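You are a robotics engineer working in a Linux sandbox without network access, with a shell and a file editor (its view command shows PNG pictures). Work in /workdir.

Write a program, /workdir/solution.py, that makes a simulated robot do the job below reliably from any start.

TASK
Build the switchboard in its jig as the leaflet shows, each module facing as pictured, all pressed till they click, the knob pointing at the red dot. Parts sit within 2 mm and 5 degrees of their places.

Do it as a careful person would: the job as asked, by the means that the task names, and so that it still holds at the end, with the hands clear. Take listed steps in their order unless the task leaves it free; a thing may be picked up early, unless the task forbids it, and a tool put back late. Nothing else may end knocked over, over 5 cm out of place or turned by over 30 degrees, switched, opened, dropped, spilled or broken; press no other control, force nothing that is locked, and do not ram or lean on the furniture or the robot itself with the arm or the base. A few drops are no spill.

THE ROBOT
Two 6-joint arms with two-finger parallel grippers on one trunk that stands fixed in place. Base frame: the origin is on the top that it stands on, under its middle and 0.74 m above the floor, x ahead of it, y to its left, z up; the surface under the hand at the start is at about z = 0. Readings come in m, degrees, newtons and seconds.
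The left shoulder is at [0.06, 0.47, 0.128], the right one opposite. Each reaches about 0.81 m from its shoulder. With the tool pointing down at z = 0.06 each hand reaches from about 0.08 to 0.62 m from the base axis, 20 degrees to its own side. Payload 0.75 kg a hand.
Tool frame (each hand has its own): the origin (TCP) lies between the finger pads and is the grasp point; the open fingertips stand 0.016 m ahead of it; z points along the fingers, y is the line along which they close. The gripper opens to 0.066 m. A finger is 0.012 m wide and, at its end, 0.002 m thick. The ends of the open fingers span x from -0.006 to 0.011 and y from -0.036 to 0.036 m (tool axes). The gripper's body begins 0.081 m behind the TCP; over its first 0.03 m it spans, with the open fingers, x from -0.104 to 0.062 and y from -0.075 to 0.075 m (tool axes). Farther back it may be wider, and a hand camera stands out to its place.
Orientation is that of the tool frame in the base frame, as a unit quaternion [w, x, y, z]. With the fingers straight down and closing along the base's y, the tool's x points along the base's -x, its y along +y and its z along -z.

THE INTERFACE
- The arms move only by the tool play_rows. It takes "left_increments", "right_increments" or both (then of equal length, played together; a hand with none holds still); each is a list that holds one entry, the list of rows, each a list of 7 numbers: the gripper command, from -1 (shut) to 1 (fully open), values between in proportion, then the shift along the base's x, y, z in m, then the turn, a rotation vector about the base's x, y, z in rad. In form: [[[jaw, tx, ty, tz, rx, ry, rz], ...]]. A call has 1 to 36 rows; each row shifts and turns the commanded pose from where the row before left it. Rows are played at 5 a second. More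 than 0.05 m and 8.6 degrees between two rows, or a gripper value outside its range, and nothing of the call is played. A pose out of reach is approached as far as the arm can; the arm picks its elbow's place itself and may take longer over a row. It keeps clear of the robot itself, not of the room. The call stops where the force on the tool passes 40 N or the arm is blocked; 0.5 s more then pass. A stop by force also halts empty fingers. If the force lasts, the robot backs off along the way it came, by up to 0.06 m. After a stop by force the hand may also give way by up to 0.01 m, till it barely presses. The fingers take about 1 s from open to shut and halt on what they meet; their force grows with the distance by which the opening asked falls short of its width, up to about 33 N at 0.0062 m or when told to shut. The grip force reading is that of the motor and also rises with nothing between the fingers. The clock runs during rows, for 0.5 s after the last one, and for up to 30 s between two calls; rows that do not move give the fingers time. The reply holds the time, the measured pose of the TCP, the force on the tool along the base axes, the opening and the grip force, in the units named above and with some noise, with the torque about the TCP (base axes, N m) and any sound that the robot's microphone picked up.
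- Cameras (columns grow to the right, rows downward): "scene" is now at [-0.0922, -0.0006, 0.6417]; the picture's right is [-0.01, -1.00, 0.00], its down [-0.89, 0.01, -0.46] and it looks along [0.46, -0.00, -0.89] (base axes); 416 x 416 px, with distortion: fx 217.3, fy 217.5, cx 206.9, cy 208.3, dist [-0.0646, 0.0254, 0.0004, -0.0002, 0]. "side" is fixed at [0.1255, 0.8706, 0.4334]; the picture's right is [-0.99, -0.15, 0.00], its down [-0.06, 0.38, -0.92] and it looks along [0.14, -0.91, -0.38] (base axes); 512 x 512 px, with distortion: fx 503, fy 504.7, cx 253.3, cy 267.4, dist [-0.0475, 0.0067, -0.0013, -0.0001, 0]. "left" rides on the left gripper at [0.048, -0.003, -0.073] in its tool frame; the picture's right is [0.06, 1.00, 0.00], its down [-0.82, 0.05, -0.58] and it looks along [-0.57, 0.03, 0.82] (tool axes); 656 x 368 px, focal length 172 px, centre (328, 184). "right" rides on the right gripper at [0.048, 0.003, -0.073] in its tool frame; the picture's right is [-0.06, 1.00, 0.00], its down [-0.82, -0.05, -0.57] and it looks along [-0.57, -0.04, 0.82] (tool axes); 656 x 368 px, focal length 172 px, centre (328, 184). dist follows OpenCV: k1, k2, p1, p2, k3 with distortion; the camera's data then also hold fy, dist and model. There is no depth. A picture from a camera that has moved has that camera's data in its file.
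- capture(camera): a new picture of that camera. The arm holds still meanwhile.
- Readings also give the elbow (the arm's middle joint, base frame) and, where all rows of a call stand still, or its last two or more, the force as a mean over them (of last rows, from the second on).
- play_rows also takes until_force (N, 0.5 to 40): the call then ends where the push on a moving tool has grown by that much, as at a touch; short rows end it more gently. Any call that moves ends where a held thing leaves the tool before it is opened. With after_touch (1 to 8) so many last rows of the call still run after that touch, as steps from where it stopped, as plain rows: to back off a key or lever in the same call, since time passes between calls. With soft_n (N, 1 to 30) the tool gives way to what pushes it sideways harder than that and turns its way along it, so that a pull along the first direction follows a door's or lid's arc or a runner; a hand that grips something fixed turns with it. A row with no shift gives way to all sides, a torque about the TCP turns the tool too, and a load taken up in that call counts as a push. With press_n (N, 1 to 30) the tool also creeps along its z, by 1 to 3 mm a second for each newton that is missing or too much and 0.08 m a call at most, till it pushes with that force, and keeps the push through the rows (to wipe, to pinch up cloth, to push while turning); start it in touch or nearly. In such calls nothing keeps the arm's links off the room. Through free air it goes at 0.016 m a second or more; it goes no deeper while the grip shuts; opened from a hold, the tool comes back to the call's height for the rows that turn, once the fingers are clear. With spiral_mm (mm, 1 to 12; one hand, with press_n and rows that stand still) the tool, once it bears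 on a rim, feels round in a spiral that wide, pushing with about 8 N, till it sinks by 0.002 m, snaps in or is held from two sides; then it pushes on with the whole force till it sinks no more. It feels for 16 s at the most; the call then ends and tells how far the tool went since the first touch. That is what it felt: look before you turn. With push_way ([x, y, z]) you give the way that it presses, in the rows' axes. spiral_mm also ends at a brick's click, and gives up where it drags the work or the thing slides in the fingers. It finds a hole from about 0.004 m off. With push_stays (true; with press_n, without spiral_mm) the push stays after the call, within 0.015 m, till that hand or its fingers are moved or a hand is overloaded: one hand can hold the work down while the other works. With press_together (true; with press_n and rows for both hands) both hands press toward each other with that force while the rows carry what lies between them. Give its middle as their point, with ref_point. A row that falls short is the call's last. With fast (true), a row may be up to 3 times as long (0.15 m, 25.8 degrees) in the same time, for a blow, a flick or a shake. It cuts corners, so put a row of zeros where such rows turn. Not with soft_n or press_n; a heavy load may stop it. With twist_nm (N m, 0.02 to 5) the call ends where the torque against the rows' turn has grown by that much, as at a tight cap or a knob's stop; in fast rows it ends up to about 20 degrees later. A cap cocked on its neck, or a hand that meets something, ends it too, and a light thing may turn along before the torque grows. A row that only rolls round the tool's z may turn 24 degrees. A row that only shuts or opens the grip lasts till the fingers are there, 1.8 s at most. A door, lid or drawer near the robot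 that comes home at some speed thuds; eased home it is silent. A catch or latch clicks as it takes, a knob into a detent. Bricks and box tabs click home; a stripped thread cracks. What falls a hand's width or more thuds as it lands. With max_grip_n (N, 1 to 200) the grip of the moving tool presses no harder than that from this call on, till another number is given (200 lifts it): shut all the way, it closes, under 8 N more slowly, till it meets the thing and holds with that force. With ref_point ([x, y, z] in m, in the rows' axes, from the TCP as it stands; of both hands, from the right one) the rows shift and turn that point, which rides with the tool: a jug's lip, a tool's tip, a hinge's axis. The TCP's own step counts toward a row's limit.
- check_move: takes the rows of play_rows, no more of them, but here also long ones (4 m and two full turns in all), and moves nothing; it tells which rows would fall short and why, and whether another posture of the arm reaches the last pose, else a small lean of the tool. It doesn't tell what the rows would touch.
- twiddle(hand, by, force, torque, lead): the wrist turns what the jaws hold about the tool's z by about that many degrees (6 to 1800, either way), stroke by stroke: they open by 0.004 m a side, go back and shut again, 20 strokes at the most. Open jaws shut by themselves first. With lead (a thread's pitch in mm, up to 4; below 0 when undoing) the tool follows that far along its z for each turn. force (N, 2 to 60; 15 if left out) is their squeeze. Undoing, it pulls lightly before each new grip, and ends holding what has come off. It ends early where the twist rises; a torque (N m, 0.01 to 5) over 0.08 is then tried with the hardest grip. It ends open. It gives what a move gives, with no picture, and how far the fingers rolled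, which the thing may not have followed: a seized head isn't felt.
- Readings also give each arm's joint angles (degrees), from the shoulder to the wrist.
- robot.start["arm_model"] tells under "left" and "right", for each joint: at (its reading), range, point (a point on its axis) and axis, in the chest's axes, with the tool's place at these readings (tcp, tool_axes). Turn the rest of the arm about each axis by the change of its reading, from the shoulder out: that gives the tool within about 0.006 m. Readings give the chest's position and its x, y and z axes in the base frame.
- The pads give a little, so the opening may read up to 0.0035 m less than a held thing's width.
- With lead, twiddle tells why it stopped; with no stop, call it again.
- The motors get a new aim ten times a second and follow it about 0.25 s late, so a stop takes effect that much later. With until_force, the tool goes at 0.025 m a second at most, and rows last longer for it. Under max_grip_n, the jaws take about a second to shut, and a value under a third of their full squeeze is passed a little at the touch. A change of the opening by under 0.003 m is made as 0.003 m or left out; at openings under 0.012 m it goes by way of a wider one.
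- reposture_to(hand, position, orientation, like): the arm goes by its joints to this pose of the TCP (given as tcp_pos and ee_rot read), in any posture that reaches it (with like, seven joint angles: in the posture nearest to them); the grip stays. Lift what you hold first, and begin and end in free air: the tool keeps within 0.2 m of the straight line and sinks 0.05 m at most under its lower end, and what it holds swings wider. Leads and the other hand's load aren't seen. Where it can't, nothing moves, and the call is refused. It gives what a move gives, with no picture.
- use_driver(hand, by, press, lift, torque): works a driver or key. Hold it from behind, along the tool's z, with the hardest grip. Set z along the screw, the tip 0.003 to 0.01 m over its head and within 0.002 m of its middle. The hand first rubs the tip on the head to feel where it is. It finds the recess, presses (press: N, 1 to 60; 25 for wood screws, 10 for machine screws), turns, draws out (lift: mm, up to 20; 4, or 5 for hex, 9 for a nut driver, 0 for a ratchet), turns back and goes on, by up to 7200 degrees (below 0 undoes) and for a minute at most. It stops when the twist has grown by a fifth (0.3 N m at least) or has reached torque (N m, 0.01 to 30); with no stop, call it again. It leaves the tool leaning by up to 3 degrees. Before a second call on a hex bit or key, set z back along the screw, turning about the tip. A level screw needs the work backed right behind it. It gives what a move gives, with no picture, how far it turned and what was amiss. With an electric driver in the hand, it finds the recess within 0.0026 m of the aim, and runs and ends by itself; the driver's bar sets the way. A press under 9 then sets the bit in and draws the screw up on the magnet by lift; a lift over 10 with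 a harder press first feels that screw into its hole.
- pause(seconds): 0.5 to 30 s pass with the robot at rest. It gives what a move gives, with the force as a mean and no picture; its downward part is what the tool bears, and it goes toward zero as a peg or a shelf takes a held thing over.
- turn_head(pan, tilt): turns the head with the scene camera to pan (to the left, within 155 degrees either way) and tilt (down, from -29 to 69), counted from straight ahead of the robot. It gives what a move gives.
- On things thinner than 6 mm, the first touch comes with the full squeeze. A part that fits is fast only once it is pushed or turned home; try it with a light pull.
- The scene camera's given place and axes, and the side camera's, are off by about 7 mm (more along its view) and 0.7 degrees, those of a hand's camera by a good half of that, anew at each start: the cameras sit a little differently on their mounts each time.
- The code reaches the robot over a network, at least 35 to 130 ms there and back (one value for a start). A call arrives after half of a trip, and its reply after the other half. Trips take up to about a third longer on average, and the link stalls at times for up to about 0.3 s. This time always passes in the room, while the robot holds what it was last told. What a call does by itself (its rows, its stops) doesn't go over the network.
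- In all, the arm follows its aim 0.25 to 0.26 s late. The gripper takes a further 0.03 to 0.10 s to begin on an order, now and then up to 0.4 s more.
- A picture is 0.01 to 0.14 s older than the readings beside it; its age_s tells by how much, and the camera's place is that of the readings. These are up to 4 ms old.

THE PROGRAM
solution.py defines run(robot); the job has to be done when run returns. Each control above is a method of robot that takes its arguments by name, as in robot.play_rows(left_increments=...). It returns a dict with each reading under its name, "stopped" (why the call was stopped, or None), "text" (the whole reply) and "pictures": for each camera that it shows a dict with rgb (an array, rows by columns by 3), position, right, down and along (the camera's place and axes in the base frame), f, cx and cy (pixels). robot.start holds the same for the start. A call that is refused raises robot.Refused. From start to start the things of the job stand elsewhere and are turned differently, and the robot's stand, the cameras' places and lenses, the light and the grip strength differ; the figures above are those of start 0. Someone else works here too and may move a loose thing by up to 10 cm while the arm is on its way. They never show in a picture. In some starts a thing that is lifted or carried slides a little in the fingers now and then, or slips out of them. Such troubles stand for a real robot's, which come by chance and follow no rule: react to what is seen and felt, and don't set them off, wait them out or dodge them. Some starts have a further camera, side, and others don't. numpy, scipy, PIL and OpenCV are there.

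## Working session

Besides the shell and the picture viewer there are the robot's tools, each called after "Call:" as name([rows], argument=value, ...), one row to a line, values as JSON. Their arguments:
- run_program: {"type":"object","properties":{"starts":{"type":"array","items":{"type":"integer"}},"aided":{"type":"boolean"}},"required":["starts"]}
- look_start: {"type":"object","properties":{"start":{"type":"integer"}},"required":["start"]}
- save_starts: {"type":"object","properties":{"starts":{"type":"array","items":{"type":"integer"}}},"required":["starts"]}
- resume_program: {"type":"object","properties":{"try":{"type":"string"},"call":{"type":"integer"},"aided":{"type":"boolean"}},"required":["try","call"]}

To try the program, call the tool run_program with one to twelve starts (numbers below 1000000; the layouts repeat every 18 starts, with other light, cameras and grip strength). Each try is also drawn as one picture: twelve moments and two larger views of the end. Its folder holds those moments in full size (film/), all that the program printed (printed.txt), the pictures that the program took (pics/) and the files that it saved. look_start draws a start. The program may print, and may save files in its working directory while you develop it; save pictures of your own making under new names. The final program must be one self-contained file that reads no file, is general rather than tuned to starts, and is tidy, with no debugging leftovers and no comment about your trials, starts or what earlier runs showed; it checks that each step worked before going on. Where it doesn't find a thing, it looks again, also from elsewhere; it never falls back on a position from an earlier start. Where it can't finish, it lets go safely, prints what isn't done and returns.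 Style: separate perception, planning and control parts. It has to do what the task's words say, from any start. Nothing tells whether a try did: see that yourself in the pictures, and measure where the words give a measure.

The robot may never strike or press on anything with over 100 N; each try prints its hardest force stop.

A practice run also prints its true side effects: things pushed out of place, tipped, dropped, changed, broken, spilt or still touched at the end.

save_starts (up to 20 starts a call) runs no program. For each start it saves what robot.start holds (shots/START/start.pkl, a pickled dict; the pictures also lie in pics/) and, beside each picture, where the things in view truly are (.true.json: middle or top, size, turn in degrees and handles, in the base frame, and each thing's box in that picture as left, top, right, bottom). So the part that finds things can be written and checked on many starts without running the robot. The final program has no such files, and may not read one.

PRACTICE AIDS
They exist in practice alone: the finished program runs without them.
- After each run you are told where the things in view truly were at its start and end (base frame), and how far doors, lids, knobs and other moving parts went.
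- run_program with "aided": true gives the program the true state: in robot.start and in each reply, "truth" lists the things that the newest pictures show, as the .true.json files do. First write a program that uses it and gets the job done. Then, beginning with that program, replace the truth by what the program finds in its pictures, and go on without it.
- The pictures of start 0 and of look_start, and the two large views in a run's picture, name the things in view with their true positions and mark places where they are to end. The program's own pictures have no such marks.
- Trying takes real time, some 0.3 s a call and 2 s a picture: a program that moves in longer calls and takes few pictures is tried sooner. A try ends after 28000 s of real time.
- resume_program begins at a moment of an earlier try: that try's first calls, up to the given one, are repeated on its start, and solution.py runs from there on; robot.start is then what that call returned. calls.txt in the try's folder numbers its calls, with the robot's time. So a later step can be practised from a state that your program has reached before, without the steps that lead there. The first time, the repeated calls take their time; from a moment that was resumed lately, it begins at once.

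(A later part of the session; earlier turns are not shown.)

```bash
cd /workdir && cat src/e_search.py src/e_track.py src/g2_bench.py
```

```text
# ======================================================================================
# Perception: searching a picture for things by their paints
# ======================================================================================

class Part:
    """A thing on the bench: its kind, its pose and how well its last picture bore them out."""

    def __init__(self, kind, frame, score=0.0):
        self.kind, self.frame, self.score = kind, frame, score

    @property
    def shape(self):
        return SHAPES[self.kind]

    @property
    def middle(self):
        return carry(self.frame, self.shape.centre)

    @property
    def solid(self):
        return self.shape, self.frame

    @property
    def hull(self):
        return self.shape.hull.placed(self.frame)


def expected_tints(paint, lit):
    return np.where(np.asarray(lit)[..., None], LIT_TINTS[paint], SHADED_TINTS[paint])


def likeness(tints, paint, lit):
    """From 0 to 1, how well tints suit a paint; paint and lit may be arrays like the tints."""
    return 1 / (1 + (np.sum(((tints - expected_tints(paint, lit)) / TINT_SPREADS[paint]) ** 2, axis=-1) / 5) ** 2)


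def greenness(tints):
    """From 0 to 1, how surely tints are those of the table, whose sheen varies."""
    return np.clip((0.24 - tints[..., 0]) / 0.1, 0, 1) * np.clip((0.25 - tints[..., 1]) / 0.1, 0, 1)


def lattice(low, high, cell, height):
    """Points on a level plane, rows along x and columns along y."""
    xs, ys = (np.arange(a, b, cell) for a, b in zip(low, high))
    return np.stack(np.broadcast_arrays(xs[:, None], ys, height), axis=-1)


def paints_seen(view, points, things):
    """The paint that some things show towards each point of a lattice, and whether it faces up."""
    _, paint, upward = trace(view.eye, unit(points.reshape(-1, 3) - view.eye), things)
    return paint.reshape(points.shape[:2]), upward.reshape(points.shape[:2]) > 0.6


def sweep(view, kind, frames, reach, cell, others=()):
    """Slides a kind from each of these poses by up to reach in x and y; the best fits come first.

    What the table or the other things account for is no evidence for it.
    """
    shape = SHAPES[kind]
    corners = np.array([carry(frame, shape.corners) for frame in frames]).reshape(-1, 3)
    height = np.percentile(corners[:, 2], 70)
    cast = view.eye + (corners - view.eye) * (height - view.eye[2]) / np.minimum(corners[:, 2:] - view.eye[2], -0.02)
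    steps, rim = int(reach / cell) + 1, 3
    pad = (steps + rim) * cell
    points = lattice(cast.min(0)[:2] - pad, cast.max(0)[:2] + pad, cell, height)
    tints, seen = view.tints_at(points)
    behind, upward = paints_seen(view, points, others)
    known = (behind != TABLE) * np.maximum(likeness(tints, behind, upward), likeness(tints, behind, ~upward))
    strange = np.float32(seen * (1 - np.where(behind == TABLE, greenness(tints), known)))
    layers, found = {}, []
    for frame in frames:
        paint, upward = paints_seen(view, points[steps:-steps, steps:-steps], [(shape, frame)])
        covered = np.uint8(paint != TABLE)
        around = cv2.dilate(covered, np.ones((2 * rim + 1,) * 2)) - cv2.dilate(covered, np.ones((3, 3)))
        score = -0.5 * cv2.matchTemplate(strange, np.float32(around), cv2.TM_CCORR)
        code = (2 * paint + upward) * covered
        for key in np.unique(code[code > 0]):
            if key not in layers:
                layers[key] = np.float32(seen * ((2 - 1.2 * known) * likeness(tints, key // 2, key % 2 == 1) - 0.8))
            score += cv2.matchTemplate(layers[key], np.float32(code == key), cv2.TM_CCORR)
        best = np.unravel_index(score.argmax(), score.shape)
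        found.append(Part(kind, shifted(frame, np.r_[np.subtract(best, steps) * cell, 0]), score[best] * cell ** 2))
    return sorted(found, key=lambda part: -part.score)


def paint_score(view, part, others=()):
    """The pixels that bear a part out less those against it, and how many it should cover."""
    corners = view.project(carry(part.frame, part.shape.corners))
    low, high = np.clip([corners.min(0), corners.max(0) + 1], 0, view.hidden.shape[::-1]).astype(int)
    stride = 1 + int(np.prod(high - low) > 20000)
    pixels = np.stack(np.meshgrid(*(np.arange(a, b, stride) for a, b in zip(low, high))), axis=-1).reshape(-1, 2)
    pixels = pixels[view.shows(pixels)]
    if len(pixels) == 0:
        return 0.0, 0
    rays = view.rays(pixels)
    distance, paint, upward = trace(view.eye, rays, [part.solid])
    own = distance < trace(view.eye, rays, others)[0]
    if not own.any():
        return 0.0, 0
    tints, paint, lit = view.tints[pixels[own, 1], pixels[own, 0]], paint[own], upward[own] > 0.6
    cast = np.median(tints - expected_tints(paint, lit), axis=0)
    tints = tints - np.clip(cast, -0.5 * MOST_COLOUR_CAST, MOST_COLOUR_CAST)
    match = np.maximum(likeness(tints, paint, lit), 0.9 * likeness(tints, paint, ~lit))
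    if (paint == WHITE).any():
        redness = np.clip((tints[:, 0] - np.median(tints[paint == WHITE, 0]) - 0.08) / 0.15, 0, 1)
        match = np.where(paint == RED, 1.7 * redness - 0.2, np.where(paint == WHITE, match - redness ** 2, match))
    return float(np.sum(2 * match - 1)) * stride ** 2, int(own.sum()) * stride ** 2


def shows_face(view, part):
    return part.frame[:3, 2] @ unit(view.eye - part.middle) > 0.4


def shows_whole(view, part):
    return view.shows(view.project(part.hull.corners), margin=6).all()


def read_marks(view, part, others=(), loyalty=0.0):
    """Of the part's lookalikes, the one whose marks the view shows; loyalty is the part's own lead in pixels."""
    options = [Part(kind, part.frame @ flat_pose(0, 0, 0, angle)) for kind, angle in lookalikes(part.kind)]
    for option in options:
        same = option.kind == part.kind and np.allclose(option.frame, part.frame)
        option.score = paint_score(view, option, others)[0] + loyalty * same
    return max(options, key=lambda option: option.score)


def judged(view, kind, fit, others):
    """The part of a fit, scored by its edges and its paints."""
    votes, area = paint_score(view, Part(kind, fit.frame), others)
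    return Part(kind, fit.frame, fit.agreement + 0.4 * votes / max(area, 1))


def rough_guesses(view, kind, rest, place, reach, tilt=0 * X, others=()):
    """The poses near a place, resting so, in which a kind best matches the paints in a view."""
    big = SHAPES[kind].radius > SMALL
    level = rest in ("upright", "face down")
    yaws = np.arange(0, 181 if level and kind != "knob" else 360, 4 if big else 15) * DEG
    cell = (4 if big else 1.2 if kind == "knob" else 2.5) * MM
    return sweep(view, kind, resting(kind, rest, place, yaws, tilt), reach, cell, others)


def refined(view, guess, doubt, others, reaches):
    """A rough guess with its marks read and its edges fitted, and scored."""
    part = guess
    for each in (reaches, (4, 3, 2)):
        part = read_marks(view, part, others)
        fit = fit_edges(view, part.shape, part.frame, doubt, others, each)
        part.frame = fit.frame
    return judged(view, part.kind, fit, others) if fit.count > 12 else Part(guess.kind, guess.frame)


def rests_of(kind):
    """The ways in which a kind is laid out, and the others in which it may come to lie."""
    if kind in MODULE_KINDS:
        return ("upright", "left side"), ("near end", "face down")
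    return ("upright",), ("face down",) * (kind == "knob")


def recognise(view, kinds, place, reach, others=()):
    """The part of one of these kinds that is best seen resting on the table near a place, or None."""
    best = Part(None, None, 1.02)
    for rests in rests_of(kinds[0]):
        guesses = [guess for kind, rest in product(kinds, rests)
                   for guess in rough_guesses(view, kind, rest, place, reach)[:1 if len(kinds) > 1 else 3]]
        for guess in sorted(guesses, key=lambda part: -part.score)[:6]:
            part = refined(view, guess, spread(4 * MM, 1 * DEG, 10 * DEG, 2 * MM), others, (6, 4, 3))
            if part.score > best.score and abs(part.middle[2] - guess.middle[2]) < 9 * MM:
                best = part
        if best.score > 1.2:
            break
    return best if best.kind else None


def recognise_fallen(view, kind, place, reach, others):
    """The part of a kind that is best seen near a place, lying anyhow on or against the other things; or None."""
    tilts = [0 * X] + [side * tilt * DEG for side in (1, -1) for tilt in (25 * X, (12 if kind in LARGE_KINDS else 25) * Y)]
    guesses = [guess for rest, tilt, height in product(sum(rests_of(kind), ()), tilts, (10, 30, 50))
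               for guess in rough_guesses(view, kind, rest, place + height * MM * Z, reach, tilt, others)[:2]]
    best = Part(None, None, 1.02)
    for guess in sorted(guesses, key=lambda part: -part.score)[:25]:
        part = refined(view, guess, spread(8 * MM, 12 * DEG), others, (9, 6, 4, 3))
        apart = all(shape.hull.placed(frame).distance(part.middle) > 0 for shape, frame in others if shape.radius < SMALL)
        if part.score > best.score and (apart or kind in LARGE_KINDS):
            best = part
    return best if best.kind else None


def find_large(view, kind, middle, reach):
    """The jig, grid or plate in a view from afar, standing on the table, or None."""
    rough = sweep(view, kind, resting(kind, "upright", middle, np.arange(0, 180, 4) * DEG), reach, 5 * MM)[0]
    yaws = yaw_of(rough.frame) + np.arange(-6, 7, 1.5) * DEG
    near = sweep(view, kind, resting(kind, "upright", rough.frame[:3, 3], yaws), 0.03, 2.5 * MM)[0]
    fit = fit_edges(view, near.shape, near.frame, spread(5 * MM, 0.3 * DEG, 3 * DEG, 0.5 * MM), reaches=(3, 2, 2))
    near.frame = flat_pose(*fit.frame[:2, 3], 0, yaw_of(fit.frame))
    return near if fit.agreement > 0.6 and near.score > 0 else None


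def find_leaflet(view, jig):
    """The pose of the foot of the leaflet, y pointing away from the jig, which it faces; or None."""
    along = np.linspace(-0.2, 0.2, 15)
    sheet = np.r_[[(x, 0, 0.012) for x in along], [(x, 0, z) for x in (-0.203, 0.203) for z in (0.03, 0.06, 0.1)]]
    table = [(x, -0.012, 0) for x in along] + [(x, y, 0) for x in (-0.224, 0.224) for y in (0, 0.01, 0.02)]
    points = np.r_[carry(LEAFLET_LEAN, sheet), table]
    shifts = lattice((-0.3, 0.08), (0.3, 0.5), 8 * MM, 0).reshape(-1, 1, 3)
    best, foot = 0.4, None
    for side in (0, np.pi):
        front = jig @ flat_pose(0, 0, 0, side)
        for yaw in np.arange(-18, 19, 3) * DEG:
            tints, seen = view.tints_at(carry(front, points @ turn(Z * yaw).T + shifts))
            green = greenness(tints)
            paper = (1 - green) * np.clip(0.6 + tints[..., 2], 0, 1)
            score = (np.mean((seen * paper)[:, :len(sheet)], axis=1) * np.mean((seen * green)[:, len(sheet):], axis=1))
            if score.max() > best:
                best, foot = score.max(), front @ flat_pose(*shifts[score.argmax(), 0], yaw)
    if foot is None:
        return None
    shape = Shape([box(span(LEAFLET_SIZE[0]), (0, 1), (0, LEAFLET_SIZE[1]), "white", frame=LEAFLET_LEAN)], 5.0)
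    shape.keep_edges(shape.points[:, 2] < 0.1)
    fit = fit_edges(view, shape, foot, spread(15 * MM, 0.1 * DEG, 3 * DEG, 0.2 * MM), reaches=(6, 4, 3, 2))
    return fit.frame if fit.agreement > 0.5 else foot


class TopView:
    """A view laid out on the table, less what known prisms cover: where it is bare, what stands on it."""

    CELL = 3 * MM

    def __init__(self, view, known, low=(-0.25, -0.75), high=(0.75, 0.75)):
        self.points = lattice(low, high, self.CELL, 0.012)
        tints, seen = view.tints_at(self.points)
        self.open = seen.copy()
        for prism in known:
            self.open[self.open] = ~prism.hides(view.eye, self.points[self.open], 6 * MM)
        self.bare = np.float32(seen * greenness(tints))
        patches = cv2.morphologyEx(np.uint8(cv2.blur(self.bare, (5, 5)) > 0.7), cv2.MORPH_OPEN, np.ones((9, 9)))
        self.table = np.zeros_like(patches)
        if patches.any():
            cv2.fillConvexPoly(self.table, cv2.convexHull(cv2.findNonZero(patches)), 1)
        ground = cv2.medianBlur(np.uint8(np.clip(128 + 100 * tints * self.open[..., None], 0, 255)), 35)
        contrast = tints - (ground - 128.0) / 100
        self.light = np.clip(contrast[..., 2] - 0.2, 0, 0.6) * (1 - self.bare) / 0.6
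        self.dark = np.clip(contrast[..., 0] / 0.2, 0, 1) * np.clip(0.3 - contrast[..., 2] / 0.4, 0, 1)

    def _mean(self, layer, inner, outer):
        """The mean of a layer over the open ground in a ring round each cell."""
        count = int(outer / self.CELL)
        distance = np.hypot(*np.mgrid[-count:count + 1, -count:count + 1]) * self.CELL
        ring = np.float32((distance >= inner) & (distance <= outer))
        total, weight = (cv2.filter2D(np.float32(self.open * values), -1, ring) for values in (layer, 1))
        return total / np.maximum(weight, (0.3 if inner else 0.7) * ring.sum())

    def _peaks(self, score, least):
        score = cv2.GaussianBlur(score * self.table, (0, 0), 1.5)
        peaks = np.argwhere((score == cv2.dilate(score, np.ones((19, 19)))) & (score > least))
        return [(float(score[i, j]), self.points[i, j] * (1, 1, 0)) for i, j in peaks]

    def table_places(self, spacing):
        """Evenly spaced places that lie well within the table."""
        inside = cv2.erode(self.table, np.ones((41, 41)), borderValue=0) > 0
        step = round(spacing / self.CELL)
        return self.points[::step, ::step][inside[::step, ::step]] * (1, 1, 0)

    def light_specks(self):
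        """Scores and places of what may be modules."""
        return self._peaks(self._mean(self.light, 0, 0.018) * self._mean(self.bare, 0.04, 0.052) ** 2, 0.04)

    def dark_specks(self):
        """Scores and places of what may be the knob."""
        alone = (1 - np.minimum(8 * self._mean(self.light, 0, 0.03), 0.8)) * cv2.erode(self.table, np.ones((13, 13)))
        return self._peaks(self._mean(self.dark, 0, 0.012) * self._mean(self.bare, 0.021, 0.03) ** 2 * alone, 0.04)
def settled(frame):
    """The pose with its tilt taken out, if it is close to a resting pose."""
    up = frame[:3, :3] @ RESTS[rest_of(frame)][2]
    return pose(frame[:3, 3], turn(np.cross(up, Z)) @ frame[:3, :3]) if up[2] > np.cos(8 * DEG) else frame


def refit(view, part, doubt, reach, others=()):
    """The part as a view shows it within reach of where it was, its marks read anew; or None."""
    sight = unit(part.middle - view.eye)
    across = unit(np.cross(sight, view.frame[:3, 0]))
    best = Part(part.kind, part.frame, 0.6)
    for radius in np.arange(0, reach + 1e-6, 7 * MM):
        for angle in np.linspace(0, 2 * np.pi, 1 + int(radius / (1.2 * MM)), endpoint=False):
            guess = shifted(part.frame, radius * turn(sight * angle) @ across)
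            for reaches in [(10, 7, 4, 3, 2)] if radius else [(4, 3, 2), (10, 7, 4, 3, 2)]:
                fit = fit_edges(view, part.shape, guess, doubt, others, reaches)
                if fit.agreement > 0.45:
                    best = max(best, judged(view, part.kind, fit, others), key=lambda each: each.score)
        if best.score > 0.95:
            break
    if best.frame is part.frame:
        return None
    fit = fit_edges(view, best.shape, best.frame, doubt, others, (3, 2))
    if shows_face(view, best):
        marked = read_marks(view, best, others, loyalty=12)
        marked_fit = fit_edges(view, marked.shape, marked.frame, doubt, others, (3, 2))
        if marked_fit.agreement > fit.agreement - 0.03:
            best, fit = marked, marked_fit
    return Part(best.kind, fit.frame, fit.agreement) if fit.agreement > 0.52 else None


def refit_held(view, part, tool, others=()):
    """The part as a view shows it in the fingers, where it can slide and swing, and twist if round; or None.

    Its distance is hard to see there, so that is kept unless the part has plainly slipped.
    """
    pinch = tool @ PINCH
    rotation, lever = pinch[:3, :3], np.cross(part.frame[:3, 3] - pinch[:3, 3], np.eye(3))
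    effect = np.block([[rotation, lever @ rotation], [np.zeros((3, 3)), rotation]])
    snug, loose = (effect @ np.diag(np.square(np.r_[shifts * MM, turns * DEG])) @ effect.T
                   for shifts, turns in np.array([[(0.8, 0.5, 0.1), (0.7, 1.2, 0.7)], [(3, 1.5, 3), (2, 4.5, 2)]]))
    best = fit_edges(view, part.shape, part.frame, snug, others, (3, 2, 2), shadowed=True)
    if part.kind == "knob":
        axis = np.r_[0, 0, 0, part.frame[:3, 2]]
        twisting = np.outer(axis, axis) * (5 * DEG) ** 2
        loose = loose + twisting
        for twist in (0, -15, 15, -30, 30) if best.agreement < 0.9 else ():
            guess = part.frame @ flat_pose(0, 0, 0, twist * DEG)
            fit = fit_edges(view, part.shape, guess, snug + twisting, others, (3, 2, 2), shadowed=True)
            if fit.agreement > best.agreement + 0.06 and length(difference(fit.frame, part.frame)[3:]) > 5 * DEG:
                best = fit
    if best.agreement < 0.75 or length(difference(best.frame, part.frame)[:3]) > 1.5 * MM:
        in_pinch, handicap = inverse(pinch) @ part.frame, 1.15
        slips = product((0, -2.5, 2.5, -6, 6), (0, -4, 4, 8, 12), (0, -8, 8, -18, 18))
        for x, z, swing in sorted(slips, key=length):
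            guess = pinch @ pose((x * MM, 0, z * MM), turn(Y * swing * DEG)) @ in_pinch
            fit = fit_edges(view, part.shape, guess, loose, others, (5, 3, 2), shadowed=True)
            if fit.evidence > max(best.evidence, 0) * handicap:
                best, handicap = fit, 1.04
            if best.agreement > 0.85:
                break
    return Part(part.kind, best.frame, best.agreement) if best.agreement > 0.52 else None


def find_jig_closely(view, guess, rough):
    """The best fit of the jig in a hand camera's view, from guesses round a pose."""
    doubt = spread(20 * MM, 5 * DEG) if rough else spread(8 * MM, 3 * DEG)
    best = Fit(guess)
    for radius in (0, 15 * MM, 30 * MM):
        for yaw in (0, 6 * DEG, -6 * DEG):
            for angle in np.arange(0, 360, 60 if radius else 360) * DEG:
                step = np.array([radius * np.cos(angle), radius * np.sin(angle), 0, 0, 0, yaw])
                fit = fit_edges(view, SHAPES["jig"], moved(guess, step), doubt, reaches=(12, 8, 5, 3, 2))
                best = max(best, fit, key=lambda each: each.agreement)
                if best.agreement > 0.88:
                    return best
    return best
# ======================================================================================
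# Planning: what is known of the bench
# ======================================================================================

class Speck:
    """A place where a thing of one of some kinds may lie: on the table, or on something up to so high."""

    def __init__(self, place, kinds, score, height=0.0):
        self.middle, self.kinds, self.score, self.height = place * (1, 1, 0), kinds, score, height

    @property
    def hull(self):
        return disc(self.middle[:2] / MM, 70, (0, 38 + self.height / MM), "white", 8)


class Bench:
    """The fixtures, the jig with what is fitted in it, the loose parts, and the specks not yet looked at."""

    POST = [disc((0, 0), 116, (0, 55), "dark", 8), beam((0, 0, 0.03), (-0.25, 0, 0.55), 70)]
    ARM_BASE = [disc((0, 0), width, (0, height), "dark", 8).placed(flat_pose(0, 0, 0, np.pi / 8))
                for width, height in ((210, 10), (145, 85), (115, 165))] + [box((-220, 0), span(150), (0, 65), "dark")]

    def __init__(self, arms):
        self.arms, self.leaflet = arms, []
        self.jig, self.board_shape, self.board_prisms = None, SHAPES["jig"], []
        self.places = np.zeros((0, 3))
        self.loose, self.fitted, self.specks = [], [], []

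    @property
    def fixtures(self):
        """The leaflet, and the robot's own post and bases where the arms have found them to be."""
        offset = np.mean([arm.model.shoulder - arm.chain.shoulder for arm in self.arms], axis=0) * (1, 1, 0)
        return (self.leaflet + [prism.placed(pose(offset)) for prism in self.POST]
                + [prism.placed(pose(arm.model.shoulder * (1, 1, 0))) for arm in self.arms for prism in self.ARM_BASE])

    def set_jig(self, jig, leaflet):
        """Takes the jig with its y axis towards the leaflet, which is the way the board is read."""
        away = carry(inverse(jig.frame), leaflet[:3, 3])[1] < 0
        self.jig = Part("jig", jig.frame @ flat_pose(0, 0, 0, np.pi * away))
        width = span(LEAFLET_SIZE[0] + 20)
        self.leaflet = [Prism(rectangle(width, (-5, 200)), rectangle(width, (140, 170)), (0, 275), "white", frame=leaflet)]
        self.board_prisms = [box(span(JIG_SIZE[0]), span(JIG_SIZE[1]), (0, JIG_SIZE[2]), "wood", frame=self.jig.frame),
                             box(span(232), span(96), (0, STOP_TOP), "wood", frame=self.jig.frame)]

    def add_loose(self, part, marks_read):
        """Takes in a small part; with its marks unread, it is taken for a lookalike that is missing."""
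        missing = self.missing()
        if not marks_read and part.kind not in missing:
            part.kind = next((kind for kind, _ in lookalikes(part.kind) if kind in missing), part.kind)
        self.loose.append(part)
        self.specks = [speck for speck in self.specks if length((speck.middle - part.middle)[:2]) > 0.03]

    def add_fitted(self, part, seat):
        self.loose.remove(part)
        self.fitted.append(Part(part.kind, seat))
        self.board_prisms.append(self.fitted[-1].hull)
        to_jig = inverse(self.jig.frame)
        self.board_shape = Shape([prism.placed(to_jig @ each.frame)
                                  for each in [self.jig] + self.fitted for prism in each.shape.prisms], 3.0)
        x, y, z = np.abs(self.board_shape.points.T) / MM
        in_dark_channel = (x < 106) & (y < 24) & (z < GRID_TOP - 1)
        self.board_shape.keep_edges(~in_dark_channel)

    def forget(self, part):
        """Gives up a part's pose, keeping its place as the first to look at."""
        if part in self.loose:
            self.loose.remove(part)
            kinds = MODULE_KINDS if part.kind in MODULE_KINDS else (part.kind,)
            self.specks.append(Speck(part.middle, kinds, 2.0, MODULE_TOP * MM * self.on_board(part, 40 * MM)))

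    def missing(self):
        """The kinds of which not all parts are accounted for."""
        known = [part.kind for part in self.loose + self.fitted]
        wanted = [step[0] for step in STEPS]
        return {kind for kind in wanted if known.count(kind) < wanted.count(kind)}

    def clicks_owed(self):
        """How many latches, of the fitted parts and of the next one, are not heard to hold. The grid has none."""
        return len(self.fitted) - sum(arm.clicks - arm.pops for arm in self.arms)

    def on_board(self, part, margin=0.0):
        """Whether a part reaches over the jig, or to within a margin of it."""
        points = part_balls(part.shape, part.frame)[:, :3]
        return self.jig.hull.distance(points * (1, 1, 0) + 0.01 * Z).min() < margin

    def solids(self, without=None):
        """Shapes and poses of the known things, as a camera would see them."""
        return [part.solid for part in [self.jig] + self.fitted + self.loose if part is not without]

    def cover(self):
        """Prisms round everything known."""
        return (self.fixtures + self.board_prisms + [part.hull for part in self.loose]
                + [prism for arm in self.arms if arm.parked for prism in arm.prisms()])

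    def room(self, arm, without=None, at_board=False):
        missing = self.missing()
        parts = [part for part in self.loose if part is not without]
        board = self.board_prisms + [part.hull for part in parts if self.on_board(part)]
        things = ([part for part in parts if not self.on_board(part)]
                  + [speck for speck in self.specks if speck.score > 0.3 and missing & set(speck.kinds)])
        prisms = (self.fixtures + [thing.hull for thing in things]
                  + [prism for other in self.arms if other is not arm and other.parked for prism in other.prisms()])
        return Room(arm, prisms, board) if at_board else Room(arm, prisms + board)
```

```bash
cd /workdir && cat src/g1_planning.py
```

```text
# ======================================================================================
# Planning: the room to move in
# ======================================================================================

EASY_REACH, LEAST_STEADY_ELBOW, AMPLE_ROOM = 0.585, 50 * DEG, 40 * MM
DOWN, CAMERA = np.diag([-1.0, 1.0, -1.0]), (46, 0, -84)

# The robot refuses to bring a hand, by its readings, nearer than a berth to the core (radius, height) of its base.
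BASE_CORE, BASE_BERTH = np.array([80, 62]) * MM, 38 * MM


def hand_balls(opening):
    """Balls (x, y, z, radius) in the tool frame round the fingers, and round the rest of the hand."""
    half = opening / 2 / MM
    finger = [(0.5, 1, 14, 3), (6.5, 1, 14, 3), (-1, 3, 8, 5), (6.5, 3, 8, 5), (-3, 5.5, 0, 7), (7, 5.5, 0, 7),
              (-5, 9, -12, 10), (7, 9, -12, 10), (0, 12, -26, 18)]
    fingers = [(x, side * (half + y), z, radius) for x, y, z, radius in finger for side in (1, -1)]
    body = [(0, side * (half + 18), -50, 25) for side in (1, -1)] + [(0, y, -92, 30) for y in (-55, -20, 20, 55)]
    body += [(*CAMERA, 26), (-50, 0, -102, 28), (-85, 0, -102, 30), (0, 0, -140, 48), (0, 0, -195, 48)]
    return np.array(fingers) * MM, np.array(body) * MM


def part_balls(shape, frame):
    """Balls that fill a part's box closely enough that no other part fits between them."""
    axes = [np.linspace(-half, half, 2 + int(half / (15 * MM))) for half in shape.half]
    points = np.stack(np.meshgrid(*axes), axis=-1).reshape(-1, 3) + shape.centre
    return np.c_[carry(frame, points), np.full(len(points), 6 * MM)]


def place_balls(frames, balls):
    return balls[:, :3] @ np.swapaxes(frames[:, :3, :3], 1, 2) + frames[:, None, :3, 3]


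def gap(centres, radii, prisms):
    """For each row of balls, its least distance from the prisms, up to ample room."""
    gaps = np.full(centres.shape[:2], AMPLE_ROOM)
    radii = np.broadcast_to(radii, gaps.shape)
    for prism in prisms:
        low, high = prism.corners.min(0) - AMPLE_ROOM, prism.corners.max(0) + AMPLE_ROOM
        near = centres[..., 2] - radii < high[2]
        for axis in (0, 1):
            near &= (centres[..., axis] - radii < high[axis]) & (centres[..., axis] + radii > low[axis])
        gaps[near] = np.minimum(gaps[near], prism.distance(centres[near]) - radii[near])
    return gaps.min(axis=1)


def cheapest(options):
    """Of tuples that begin with a cost, the rest of the cheapest one; None if none is possible."""
    cost, *rest = min(options, key=lambda option: option[0], default=(np.inf,))
    return rest if np.isfinite(cost) else None


def strain(margins):
    """The cost of coming near the ends of the joints' ranges; infinite beyond them."""
    ease = np.array([3, 8, 8, 8, 8, 8]) * DEG
    return np.where(margins.min(axis=-1) > 0, np.exp(-np.abs(margins) / ease).sum(axis=-1), np.inf)


def unsteadiness(joints):
    """The cost of doing fine work with a nearly straight elbow."""
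    return np.exp((LEAST_STEADY_ELBOW - joints[..., 2]) / (8 * DEG))


def obliqueness(tools):
    """The cost of doing fine work with a leaning tool."""
    lean = np.linalg.norm(tools[..., :2, 2], axis=-1)
    return 2.3 * lean + 8 * np.maximum(lean - 0.3, 0)


def row_path(model, corners):
    """Joints, a row apart, through some corners: rounded, and gentle at both ends."""
    fine = np.vstack([np.linspace(a, b, 12, endpoint=False) for a, b in zip(corners, corners[1:])] + [corners[-1]])
    tools = model.tool(fine)
    steps = difference(tools[1:], tools[:-1])
    rows = np.maximum(np.linalg.norm(steps[:, :3], axis=1) / (38 * MM), np.linalg.norm(steps[:, 3:], axis=1) / (7.5 * DEG))
    clock = np.r_[0, np.cumsum(rows)]
    ticks = np.linspace(0, clock[-1], int(clock[-1]) + 2)
    path = np.stack([np.interp(ticks, clock, joint) for joint in fine.T], axis=1)
    path = np.vstack([path[:1], path, path[-1:], path[-1:]])
    return (path[:-2] + path[1:-1] + path[2:]) / 3


class Room:
    """The room that an arm has among prisms; only its fingers and load may come near the touchable ones."""

    def __init__(self, arm, prisms, touchable=()):
        self.arm, self.prisms, self.touchable = arm, list(prisms), list(touchable)

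    def raised(self, tools, rise):
        """Tool poses lifted by so much, and drawn in where they would leave the arm's reach."""
        chain = self.arm.chain
        tools = shifted(tools, np.multiply.outer(rise, Z))
        wrist = tools[..., :3, 3] - chain.hand * tools[..., :3, 2] - chain.shoulder
        level = wrist * (1, 1, 0)
        excess = np.linalg.norm(level, axis=-1) - np.sqrt(np.maximum(EASY_REACH ** 2 - wrist[..., 2] ** 2, 0))
        return shifted(tools, -np.clip(excess, 0, rise)[..., None] * unit(level))

    def clearance(self, joints, opening, load=None):
        """For an array of joints, how far the hand, its load and the forearm stay from everything."""
        tools, shoulder = self.arm.model.tool(joints), self.arm.model.shoulder
        fingers, body = hand_balls(opening)
        from_base = self._from_base(joints, np.vstack([fingers, body]))
        fingers = fingers if load is None else np.vstack([fingers, load])
        upper, fore, _ = self.arm.chain.links(joints)
        forearm = shoulder + upper[:, None] + np.linspace(0.2, 0.8, 4)[:, None] * fore[:, None]
        hand = place_balls(tools, body)
        share = np.clip(np.einsum("nbi,ni->nb", hand - shoulder, upper) / self.arm.chain.upper ** 2, 0, 1)
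        from_upper_arm = np.linalg.norm(hand - shoulder - share[..., None] * upper[:, None], axis=2) - 35 * MM
        return np.min([from_base, gap(place_balls(tools, fingers), fingers[:, 3], self.prisms),
                       gap(hand, body[:, 3], self.prisms + self.touchable), gap(forearm, 45 * MM, self.prisms),
                       (np.minimum(hand[..., 2], from_upper_arm) - body[:, 3]).min(axis=1)], axis=0)

    def _from_base(self, joints, balls):
        """For an array of joints, how much nearer to its base the robot would let the hand's balls come."""
        x, y, z = (place_balls(self.arm.chain.forward(joints), balls) - self.arm.chain.shoulder * (1, 1, 0)).T
        beyond = np.maximum(np.stack([np.hypot(x, y), z], axis=-1) - BASE_CORE, 0)
        return (np.linalg.norm(beyond, axis=-1).T - balls[:, 3]).min(axis=1) - BASE_BERTH

    def cost(self, tools, opening, margin=0.0):
        """How awkward and how cramped each of an array of tool poses is; infinite if impossible."""
        joints = self.arm.model.joints(tools)
        cost = strain(self.arm.chain.margins(joints))
        for barred in self.arm.barred:
            cost += 3 * np.exp(-np.sum(((joints - barred) / (12 * DEG)) ** 2, axis=-1))
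        possible = np.isfinite(cost)
        if possible.any():
            room = self.clearance(joints[possible], opening) - margin
            cost[possible] += np.where(room > 0, 2 * np.exp(-np.abs(room) / (7 * MM)), np.inf)
        return cost

    def route(self, goal, opening, load=None):
        """The joints, row by row, of a short and clear way to a tool pose; None if there is none."""
        chain, model, ends = self.arm.chain, self.arm.model, np.array([self.arm.tool, goal])
        first, last = self.arm.joints, model.joints(goal)
        least_room = min(2 * MM, self.clearance(np.array([first, last]), opening, load).min() - 2 * MM)
        best, best_cost = None, np.inf
        for height in (0.0, 0.085, 0.12, 0.16, 0.22, 0.3):
            lifted = self.raised(ends, np.maximum(height - ends[:, 2, 3], 0))
            high = model.joints(lifted)
            middle = model.tool(high.mean(axis=0))
            inward = lifted[:, :3, 3].mean(axis=0) - middle[:3, 3]
            outward = unit((middle[:3, 3] - chain.shoulder) * (1, 1, 0))
            for detour in (0 * inward, inward, inward - 0.08 * outward, 0.08 * outward):
                corners = np.array([first, high[0], model.joints(shifted(middle, detour)), high[1], last])
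                corners[1:-1] = np.clip(corners[1:-1], chain.lowest, chain.highest)
                path = row_path(model, corners)
                between = np.vstack([path, (path[1:] + path[:-1]) / 2])
                tools = model.tool(between)
                low = np.vstack([hand_balls(opening)[0]] + ([] if load is None else [load]))
                over_table = (place_balls(tools, low)[..., 2] - low[:, 3]).min(axis=1)
                room = np.minimum(self.clearance(between, opening, load), over_table)
                cost = len(path) + 12 * np.sum(np.exp(-np.minimum(room, AMPLE_ROOM) / (7 * MM)))
                if room.min() > least_room and cost < best_cost:
                    best, best_cost = path, cost
            if best is not None and best_cost < 1.3 * len(best):
                break
        return best


def downward_rotations(leans, step):
    """Tool rotations that point down or lean any way by these angles, headings a step apart; all in degrees."""
    headings = spin(2, np.arange(0, 360, step) * DEG)
    tilts = [0 * X] + [heading @ X * lean * DEG for lean in leans for heading in headings]
    return (turn(tilts)[:, None] @ headings @ DOWN).reshape(-1, 3, 3)


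def touching(points, rotations):
    """The tool poses with these rotations whose fingertips meet a level face at the points."""
    lowest_corners = pose(np.outer(np.sign(rotations[:, 2, 0].round(3)), FINGER_WIDTH / 2 * MM * X))
    return pose(points, rotations) @ lowest_corners @ inverse(PINCH)


def kept_above(tools, height):
    """Tool poses, raised where need be so that no corner of the fingertips is under a height."""
    lowest = (tools @ PINCH)[:, 2, 3] - FINGER_WIDTH / 2 * MM * np.abs(tools[:, 2, 0])
    return shifted(tools, np.outer(np.maximum(height - lowest, 0), Z))


def look_pose(rooms, place):
    """The arm and tool pose from which a place on the table is best seen; None if it cannot be."""
    rotations = downward_rotations((15, 30, 45), 30)
    distances = np.repeat([0.07, 0.1, 0.14], len(rotations))
    tools = pose(place, np.tile(rotations, (3, 1, 1))) @ pose(-0.025 * X - np.outer(distances, Z))
    poorness = 12 * distances + 1.3 * np.linalg.norm(tools[:, :2, 2], axis=1)
    options = []
    for room in rooms:
        arm = room.arm
        travel = np.abs(arm.model.joints(tools) - arm.joints).max(axis=1)
        cost = room.cost(tools, FULL_OPENING, 5 * MM) + poorness + 0.15 * travel + 0.4 * arm.parked
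        options.append((cost.min(), arm, tools[cost.argmin()]))
    return cheapest(options)


def calibration_poses(room, jig):
    """Tool poses, as unlike each other as may be, from which an arm's camera sees the jig."""
    heading = spin(2, np.arctan2(*(jig[:3, 3] - room.arm.chain.shoulder)[1::-1]))
    poses = []
    for out, aside, height, yaw, roll, pitch in (
            (-0.05, 0, 0.15, 0, 0, 0), (-0.08, 0, 0.13, 0, 0, -25), (-0.06, 0.04, 0.13, 0, -25, 0),
            (-0.03, 0.03, 0.11, 80, 0, 0), (-0.06, -0.04, 0.13, -30, 25, 0), (-0.04, -0.03, 0.12, -80, 0, 0),
            (-0.01, 0, 0.10, -150, 0, -10)):
        rotation = heading @ turn(np.array([roll, pitch, 0]) * DEG) @ spin(2, yaw * DEG) @ DOWN
        options = np.array([pose(jig[:3, 3] + heading @ (out - back, aside, height + up) + ahead * X, rotation)
                            for ahead in (0, 0.04, 0.08) for back, up in ((0, 0), (0.03, 0), (0.06, 0), (0.03, 0.04), (0.1, 0.02))])
        poses.extend(options[room.cost(options, FULL_OPENING, 20 * MM) < 1.5][:1])
    return poses


# ======================================================================================
# Planning: how to hold each part, and the moves that take it to its seat
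# ======================================================================================

STANDOFF, LIFT, CARRYING_HEIGHT, NEARLY_SHUT = 60 * MM, 40 * MM, 85 * MM, 4 * MM
REGRASP_COST = 1.2
SEAT_TURNS = {"pilot": (0, np.pi), "plate": (0, np.pi)}


class Grasp:
    """A tool pose in a part's frame, and the turns of the part in its seat for which it will do.

    In a rough grasp the part's pose is not well known, so it can only be put down and looked at again.
    """

    def __init__(self, tool, width, opening, seat_turns=(), rough=False):
        self.tool, self.width, self.opening, self.seat_turns, self.rough = tool, width, opening, seat_turns, rough

    def as_taken(self, tool):
        """This grasp when made with the tool at another pose: the fingers square and centre the part."""
        pinch = self.tool @ PINCH
        slip = difference(inverse(pinch) @ tool @ PINCH, np.eye(4)) * (1, 0, 1, 0, 1, 0)
        return Grasp(pinch @ moved(np.eye(4), slip) @ inverse(PINCH), self.width, self.opening, self.seat_turns, self.rough)


def pinches(point, closing, leans, width, opening, seat_turns=()):
    """Grasps with the fingertips by a point (mm), closing along y as turned by closing, leaning about that line."""
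    grasps = []
    for lean in leans:
        for flip in (0, np.pi):
            rotation = closing @ spin(1, lean * DEG) @ spin(2, flip) @ DOWN
            tool = pose(np.multiply(point, MM) + 1.5 * MM * rotation[:, 2], rotation) @ inverse(PINCH)
            grasps.append(Grasp(tool, width * MM, opening * MM, seat_turns if abs(lean) < 40 else ()))
    return grasps


@cache
def grasps_for(kind):
    along_x, along_y, along_z = spin(2, np.pi / 2), np.eye(3), spin(0, np.pi / 2)
    slight = (0, 15, -15)
    steep = tuple(side * lean for lean in (31, 38, 46, 53, 60, 88, 128, 140) for side in (1, -1)) + (180,)
    slanted = (0, 20, -20, 35, -35, 50, -50)
    if kind == "grid":
        end, rail = (GRID_SIZE[0] - 8 * PITCH + DIVIDER) / 2, (GRID_SIZE[1] - SLOT_DEPTH) / 2
        by_dividers = pinches((-PITCH / 2, 0, 4.5), along_x, slight + slanted[3:], PITCH + DIVIDER, 44, (0,))
        seeing_past_it = [grasp for grasp in by_dividers if abs(carry(grasp.tool, np.multiply(CAMERA, MM))[1]) > 30 * MM]
        return (seeing_past_it
                + [grasp for x in span(GRID_SIZE[0] - end) for grasp in pinches((x, 0, 4.5), along_x, slanted, end, 30)]
                + [grasp for y in span(GRID_SIZE[1] - rail) for grasp in pinches((PITCH, y, 4.5), along_y, slanted, rail, 36)])
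    if kind == "plate":
        end, rail = np.subtract(PLATE_SIZE[:2], PLATE_WINDOW) / 2
        return ([grasp for x, seat_turn in ((8, 0), (-8, np.pi)) for y in span(PLATE_SIZE[1] - rail)
                 for grasp in pinches((x, y, 7.4), along_y, slight + (25, -25) + slanted[3:], rail, 40, (seat_turn,))]
                + [grasp for x in span(PLATE_SIZE[0] - end) for grasp in pinches((x, 0, 4.5), along_x, slanted, end, 36)])
    if kind == "knob":
        return ([grasp for yaw in np.arange(0, 180, 30) * DEG
                 for grasp in pinches((0, 0, 7.0), spin(2, yaw), slight + slanted[3:], KNOB_WIDTH, 45, (0,))]
                + pinches((0, 0, KNOB_HEIGHT / 2), along_y, steep, KNOB_WIDTH, 45))
    width, seat_turns = NARROW if kind in NARROW_KINDS else WIDE, SEAT_TURNS.get(kind, (0,))
    grasps = (pinches((0, 0, 24.5), along_y, slight, MODULE_LENGTH, 58, seat_turns)
< truncated lines 269-279 >
...ct((0, 10, -10, 18, -18), (0, 12, -12)):
            askew = moved(pinch, np.r_[0, 0, 0, skew * DEG * Z]) @ pose(rotation=spin(0, roll * DEG))
            across = 2 * np.abs(carry(inverse(askew) @ part.frame, part.shape.corners)[:, 1]).max()
            opening = min(across + 12 * MM, FULL_OPENING)
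            if askew[2, 2] < -0.4 and opening > across + 5 * MM and askew[2, 3] > abs(askew[2, 1]) * opening / 2 + 3 * MM:
                tool = inverse(part.frame) @ askew @ inverse(PINCH)
                yield Grasp(tool, grasp.width, opening, rough=True), abs(skew) / 40 + abs(roll) / 20


def grasp_as_held(kind, tool):
    """The grasp for a tool pose seen in a part's frame; it will not do for seating if far from all planned ones."""
    grasps = grasps_for(kind)
    slips = [difference(tool @ PINCH, grasp.tool @ PINCH) / np.repeat([5 * MM, 16 * DEG], 3) for grasp in grasps]
    nearest = int(np.argmin(np.linalg.norm(slips, axis=1)))
    planned = grasps[nearest]
    return Grasp(tool, planned.width, planned.opening, planned.seat_turns if length(slips[nearest]) < 1.2 else ())


class MovePlanner:
    """Finds the cheapest chain of moves from where a part is to its seat, by way of free places."""

    def __init__(self, bench, part, seat):
        self.bench, self.part, self.seat = bench, part, seat
        self.rooms = [bench.room(arm, part) for arm in bench.arms]
        self.choices = [(room, grasp) for room in self.rooms for grasp in grasps_for(part.kind)]

    def first_grasp(self):
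        """The arm and the grasp to pick the part up with, or None."""
        picking = [self._picking(room, grasp) for room, grasp in self.choices]
        return next(((room.arm, grasp) for (room, grasp), _ in self._search(np.array(picking))), None)

    def rough_grasp(self):
        """An arm and a grasp that will do to move the part elsewhere, or None."""
        return cheapest((self._picking(room, grasp) + extra, room.arm, grasp)
                        for (grasp, extra), room in product(rough_grasps(self.part), self.rooms))

    def slide(self):
        """An arm, its pose on top of a small part and a shift along the table to where it can be taken; or None."""
        if self.part.shape.radius > SMALL or self.bench.on_board(self.part):
            return None
        shifts = np.array([spin(2, way * DEG) @ X * far for far in (0.035, 0.06, 0.09) for way in range(0, 360, 20)])
        balls = part_balls(self.part.shape, self.part.frame)
        gaps = np.array([gap(balls[:, :3] + share * shifts[:, None], balls[:, 3], self.rooms[0].prisms)
                         for share in np.linspace(0, 1, 7)])
        ends = shifted(self.part.frame, shifts)
        off_table = np.linalg.norm(self.part.middle + shifts[:, None] - self.bench.places, axis=2).min(axis=1)
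        taking = np.min([self._handling(*choice, ends) for choice in self.choices], axis=0)
        taking += 5 * np.linalg.norm(shifts, axis=1) + 20 * off_table
        taking[gaps.min(axis=0) < np.minimum(gaps[0], 5 * MM) - 1 * MM] = np.inf
        top = np.r_[self.part.middle[:2], self.part.hull.corners[:, 2].max()]
        tools, options = touching(top, downward_rotations((12, 24, 35, 45), 15)), []
        for room in self.rooms:
            setting = room.cost(tools, NEARLY_SHUT) + room.cost(room.raised(tools, LIFT), NEARLY_SHUT)
            setting += 0.3 * obliqueness(tools)
            best = np.argsort(setting)[:60]
            for index in np.argsort(taking)[:12]:
                cost = setting[best] + sum(room.cost(shifted(tools[best], share * shifts[index]), NEARLY_SHUT)
                                           for share in (0.5, 1)) / 2
                options.append((cost.min() + taking[index], room.arm, tools[best[cost.argmin()]], shifts[index]))
        return cheapest(options)

    def destination(self, arm, grasp):
        """Where an arm should take the part that it holds so: the seat, a resting pose, or None."""
        self.choices.append((self.bench.room(arm, self.part), grasp))
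        picking = np.r_[np.full(len(self.choices) - 1, np.inf), 0]
        found = [target for _, target in self._search(picking)]
        self.choices.pop()
        return found[0] if found else None

    def resting_pose(self, arm, grasp):
        """A handy pose in which an arm can put the part that it holds so back on the same side, or None."""
        frames, detours = self._stops([rest_of(self.part.frame)], 90)
        cost = self._handling(self.bench.room(arm, self.part), grasp, frames) + detours
        cost += np.min([np.minimum(self._handling(*choice, frames), 10) for choice in self.choices], axis=0)
        return frames[cost.argmin()] if np.isfinite(cost).any() else None

    def _picking(self, room, grasp):
        """The cost of picking the part up where it lies. On the board, the fingers may have to brush that."""
        cost = self._handling(room, grasp, self.part.frame[None])[0]
        if np.isinf(cost) and self.bench.on_board(self.part):
            return 3 + self._handling(self.bench.room(room.arm, self.part, at_board=True), grasp, self.part.frame[None])[0]
        return cost

    def _search(self, picking):
        """The best first choice and its target, in a list that is empty if there is none."""
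        seating, seats = zip(*(self._seating(room.arm, grasp) for room, grasp in self.choices))
        best, best_cost = [], np.inf
        stages = (((), 0, REGRASP_COST + 0.3), (("upright",), 45, 2 * REGRASP_COST + 1.0),
                  (("upright", "left side", "right side"), 70, np.inf))
        for rests, count, good_enough in stages:
            to_go, targets = np.array(seating), list(seats)
            if rests:
                frames, detours = self._stops(rests if self.part.shape.radius < SMALL else rests[:1], count)
                useful = np.isfinite(np.minimum(picking, seating)) | (len(rests) > 1)
                handling = np.array([self._handling(*choice, frames) if wanted else np.full(len(frames), np.inf)
                                     for choice, wanted in zip(self.choices, useful)])
                for _ in range(3 if len(frames) else 0):
                    by_stop = handling + detours + REGRASP_COST + (handling + to_go[:, None]).min(axis=0)
                    for index in np.flatnonzero(by_stop.min(axis=1) < to_go):
                        to_go[index], targets[index] = by_stop[index].min(), frames[by_stop[index].argmin()]
            index = np.argmin(picking + to_go)
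            if picking[index] + to_go[index] < best_cost:
                best, best_cost = [(self.choices[index], targets[index])], picking[index] + to_go[index]
            if best_cost < good_enough:
                break
        return best

    def _stops(self, rests, count):
        """Resting poses at the free places that are least out of the way, and the cost of each detour."""
        places, prisms = self.bench.places, self.rooms[0].prisms
        free = gap(places[:, None] + 0.02 * Z, min(self.part.shape.half[:2]) + 30 * MM, prisms) > 0
        detours = (np.linalg.norm(places - self.seat[:3, 3], axis=1)
                   + 0.5 * np.linalg.norm(places - self.part.frame[:3, 3], axis=1))
        yaws = np.arange(0, 360, 30) * DEG
        chosen = np.flatnonzero(free)[np.argsort(detours[free])[:count]]
        frames = np.array([resting(self.part.kind, rest, places[index], yaws) for index in chosen for rest in rests])
        frames, balls = frames.reshape(-1, 4, 4), part_balls(self.part.shape, np.eye(4))
        clear = gap(place_balls(frames, balls), balls[:, 3], prisms) > 15 * MM
        return frames[clear], np.repeat(detours[chosen], len(rests) * len(yaws))[clear]

    @staticmethod
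    def _handling(room, grasp, frames):
        """The cost of picking up or putting down a part at each of these poses."""
        tools = frames @ grasp.tool
        cost = np.where(tools[:, 2, 2] < -np.cos(62 * DEG), 0.25 * (1 + tools[:, 2, 2]), np.inf)
        for share, poses in ((0.6, tools), (0.2, tools @ pose(-STANDOFF * Z)), (0.2, room.raised(tools, LIFT))):
            possible = np.isfinite(cost)
            if possible.any():
                cost[possible] += share * room.cost(poses[possible], grasp.opening)
        return cost

    def _seating(self, arm, grasp):
        """The cost of seating the part with a grasp, and the part's pose in its seat."""
        options = [(np.inf, None)]
        for seat_turn in grasp.seat_turns:
            room, seat = self.bench.room(arm, self.part, at_board=True), self.seat @ flat_pose(0, 0, 0, seat_turn)
            tool = seat @ grasp.tool
            above = room.cost(room.raised(tool, CARRYING_HEIGHT - seat[2, 3])[None], grasp.opening)[0]
            if np.isfinite(above):
                entering = ENTRIES[self.part.kind].best_way(room, seat, grasp)[0]
                options.append((0.3 * above + 0.7 * entering + obliqueness(tool), seat))
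        return min(options, key=lambda option: option[0])


# ======================================================================================
# Planning: the order of the job, and how each part is led into its seat
# ======================================================================================

GRID_TOP = RAIL_TOP + GRID_SIZE[2]
MODULE_SEAT = GRID_TOP - BODY_HEIGHT
MODULE_TOP = MODULE_SEAT + MODULE_HEIGHT
STEPS = [("grid", 0.0, RAIL_TOP), ("pilot", -3.5 * PITCH, MODULE_SEAT), ("rocker", -2.5 * PITCH, MODULE_SEAT),
         ("rocker", -1.5 * PITCH, MODULE_SEAT), ("rocker", -0.5 * PITCH, MODULE_SEAT),
         ("regulator", PITCH, MODULE_SEAT), ("outlet", 3 * PITCH, MODULE_SEAT), ("plate", 0.0, GRID_TOP),
         ("knob", PITCH, MODULE_TOP + 0.5)]


class Entry:
    """A way into a seat, one corner first: that corner dips in well clear, slides home and guides the rest.

    Each key gives, in mm, how far the corner is clear in x and in y and how deep under the rim it is,
    and what share of the rise the opposite edges still have in x and in y. The first keys lie in free air.
    """

    FREE_KEYS = 4

    def __init__(self, size, rim, least_depth, rise, keys, sides=(1, -1), is_window=False, scatter=1.2):
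        self.size, self.rim, self.rise, self.is_window = np.array(size), rim, np.array(rise), is_window
        self.least_depth = least_depth
        self.aim_offsets = MM * np.array([(0, 0, 0), (0, 0, -1.5), (scatter, 0, -1), (-scatter, 0, -1),
                                          (0, scatter, 0), (0, -scatter, 0)])
        steps = list(keys[:self.FREE_KEYS])
        for key in keys[self.FREE_KEYS:]:
            change = np.abs(np.subtract(key, steps[-1])) * np.r_[1, 1, 0.7, rise]
            steps.extend(np.linspace(steps[-1], key, int(change.max() / 1.3) + 2)[1:])
        self.ways = {corner: np.array([self._pose(np.array(key), np.array(corner)) for key in steps])
                     for corner in product(sides, (1, -1))}

    def _pose(self, key, corner):
        slope = key[3:] * self.rise / self.size * corner
        rotation, low = turn([-slope[1], slope[0], 0]), np.r_[self.size / 2 * corner, 0]
        clear = key[:2] * corner * (1 if self.is_window else -1)
        return pose((low + np.r_[clear, self.rim - key[2]] - rotation @ low) * MM, rotation)

    def has_entered(self, frame):
        """Whether a part at this pose in its seat's frame is in line with the seat and under its rim."""
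        offset = difference(frame, np.eye(4))
        return length(offset[:2]) < 3.5 * MM and length(offset[3:]) < 10 * DEG and offset[2] < (self.rim - self.least_depth) * MM

    def best_way(self, room, seat, grasp):
        """The cost of the least awkward way in, and the part's poses along it in its seat's frame.

        A part held to one side goes in with its other side first.
        """
        ways = [way for (_, side), way in self.ways.items() if side * (grasp.tool @ PINCH)[1, 3] < 20 * MM]
        tools = seat @ np.array([[way[0], way[len(way) // 3 + 1], np.eye(4)] for way in ways]) @ grasp.tool
        cost = room.cost(tools.reshape(-1, 4, 4), grasp.opening).reshape(len(ways), -1).mean(axis=1)
        cost += unsteadiness(room.arm.model.joints(tools)).max(axis=1)
        return cost.min(), ways[cost.argmin()]


# Where a module slides, its tilt changes too, so that the wrist makes that move and not the stiff shoulder.
MODULE_KEYS = [(-1, 3.5, -29, 0.9, 1), (-1, 3.5, -18, 0.9, 1), (-1, 3.5, -11, 0.9, 1), (-1, 3.5, -5.5, 0.9, 1),
               (3.3, 3.5, -2.5, 1, 1), (3.3, 3.5, 2.8, 1, 1), (-3, -3, 3.3, 0.82, 0.75),
               (-3, -3, 7.5, 0.35, 0.35), (-1.5, -1.5, 9.5, 0, 0), (0, 0, 12, 0, 0)]
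FRAME_KEYS = [(2, 2.5, -24, 1, 1), (2, 2.5, -14, 1, 1), (2, 2.5, -8, 1, 1), (2, 2.5, -3, 1, 1),
              (2, 2.5, 4, 1, 1), (-2.7, 2.5, 4, 0.4, 1), (-2.7, 2.5, 4.5, 0, 1),
              (-1, -2.7, 4.5, 0, 0.8), (-0.5, -1.5, 5.5, 0, 0), (0, 0, 6, 0, 0)]
KNOB_KEYS = [(0, 0, depth, 0, 0) for depth in (-22, -13, -9, -6, 5)]
ENTRIES = {
    "grid": Entry(GRID_SIZE[:2], STOP_TOP - RAIL_TOP, 2.0, (7, 8), FRAME_KEYS),
    "plate": Entry(PLATE_WINDOW, MODULE_TOP - GRID_TOP, 1.0, (7, 7), FRAME_KEYS, is_window=True),
    "knob": Entry((5.6, 5.6), SHAFT_TOP - MODULE_HEIGHT - 0.5, 2.3, (0, 0), KNOB_KEYS, is_window=True, scatter=0.5),
    **{kind: Entry((width - 2 * CAP_OVERHANG, BODY_LENGTH), GRID_TOP - MODULE_SEAT, 5.0, (rise, 5), MODULE_KEYS, sides)
       for kind, width, rise, sides in (("pilot", NARROW, 3.5, (1, -1)), ("rocker", NARROW, 3.5, (1,)),
                                        ("regulator", WIDE, 5, (1,)), ("outlet", WIDE, 5, (1,)))},
}

# The opening of the fingertips that press a part home, and the height at which they meet it, in mm.
# A rocker is pressed over its pivot, where it does not rock.
PRESSES = {"pilot": (4, 32.2), "rocker": (4, 32.4), "regulator": (31, MODULE_HEIGHT), "outlet": (4, MODULE_HEIGHT),
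           "plate": (64, PLATE_SIZE[2]), "knob": (4, KNOB_HEIGHT)}


def lies_in(part, seat):
    """Whether a part that is not held has sunk into a seat with all its corners."""
    shifts = carry(inverse(seat) @ part.frame, part.shape.corners) - part.shape.corners
    return np.abs(shifts[:, :2]).max() < 4.5 * MM and shifts[:, 2].max() < 0.65 * ENTRIES[part.kind].rim * MM


def press_pose(rooms, kind, seat):
    """The arm, its tool pose and its opening for pressing a part home; None if no arm can."""
    opening, height = np.multiply(PRESSES[kind], MM)
    leans = np.repeat([0, 15, -15, 32, -32], 2) * DEG
    tools = seat @ touching(height * Z, spin(1, leans) @ spin(2, np.tile([0, np.pi], 5)) @ DOWN)
    options = []
    for room in rooms:
        joints = room.arm.model.joints(tools)
        cost = (room.cost(tools, opening) + room.cost(room.raised(tools, LIFT), opening) + unsteadiness(joints)
                + obliqueness(tools) + 0.15 * np.abs(joints - room.arm.joints).max(axis=1) + 0.4 * room.arm.parked)
        options.append((cost.min(), room.arm, tools[cost.argmin()], opening))
    return cheapest(options)
```

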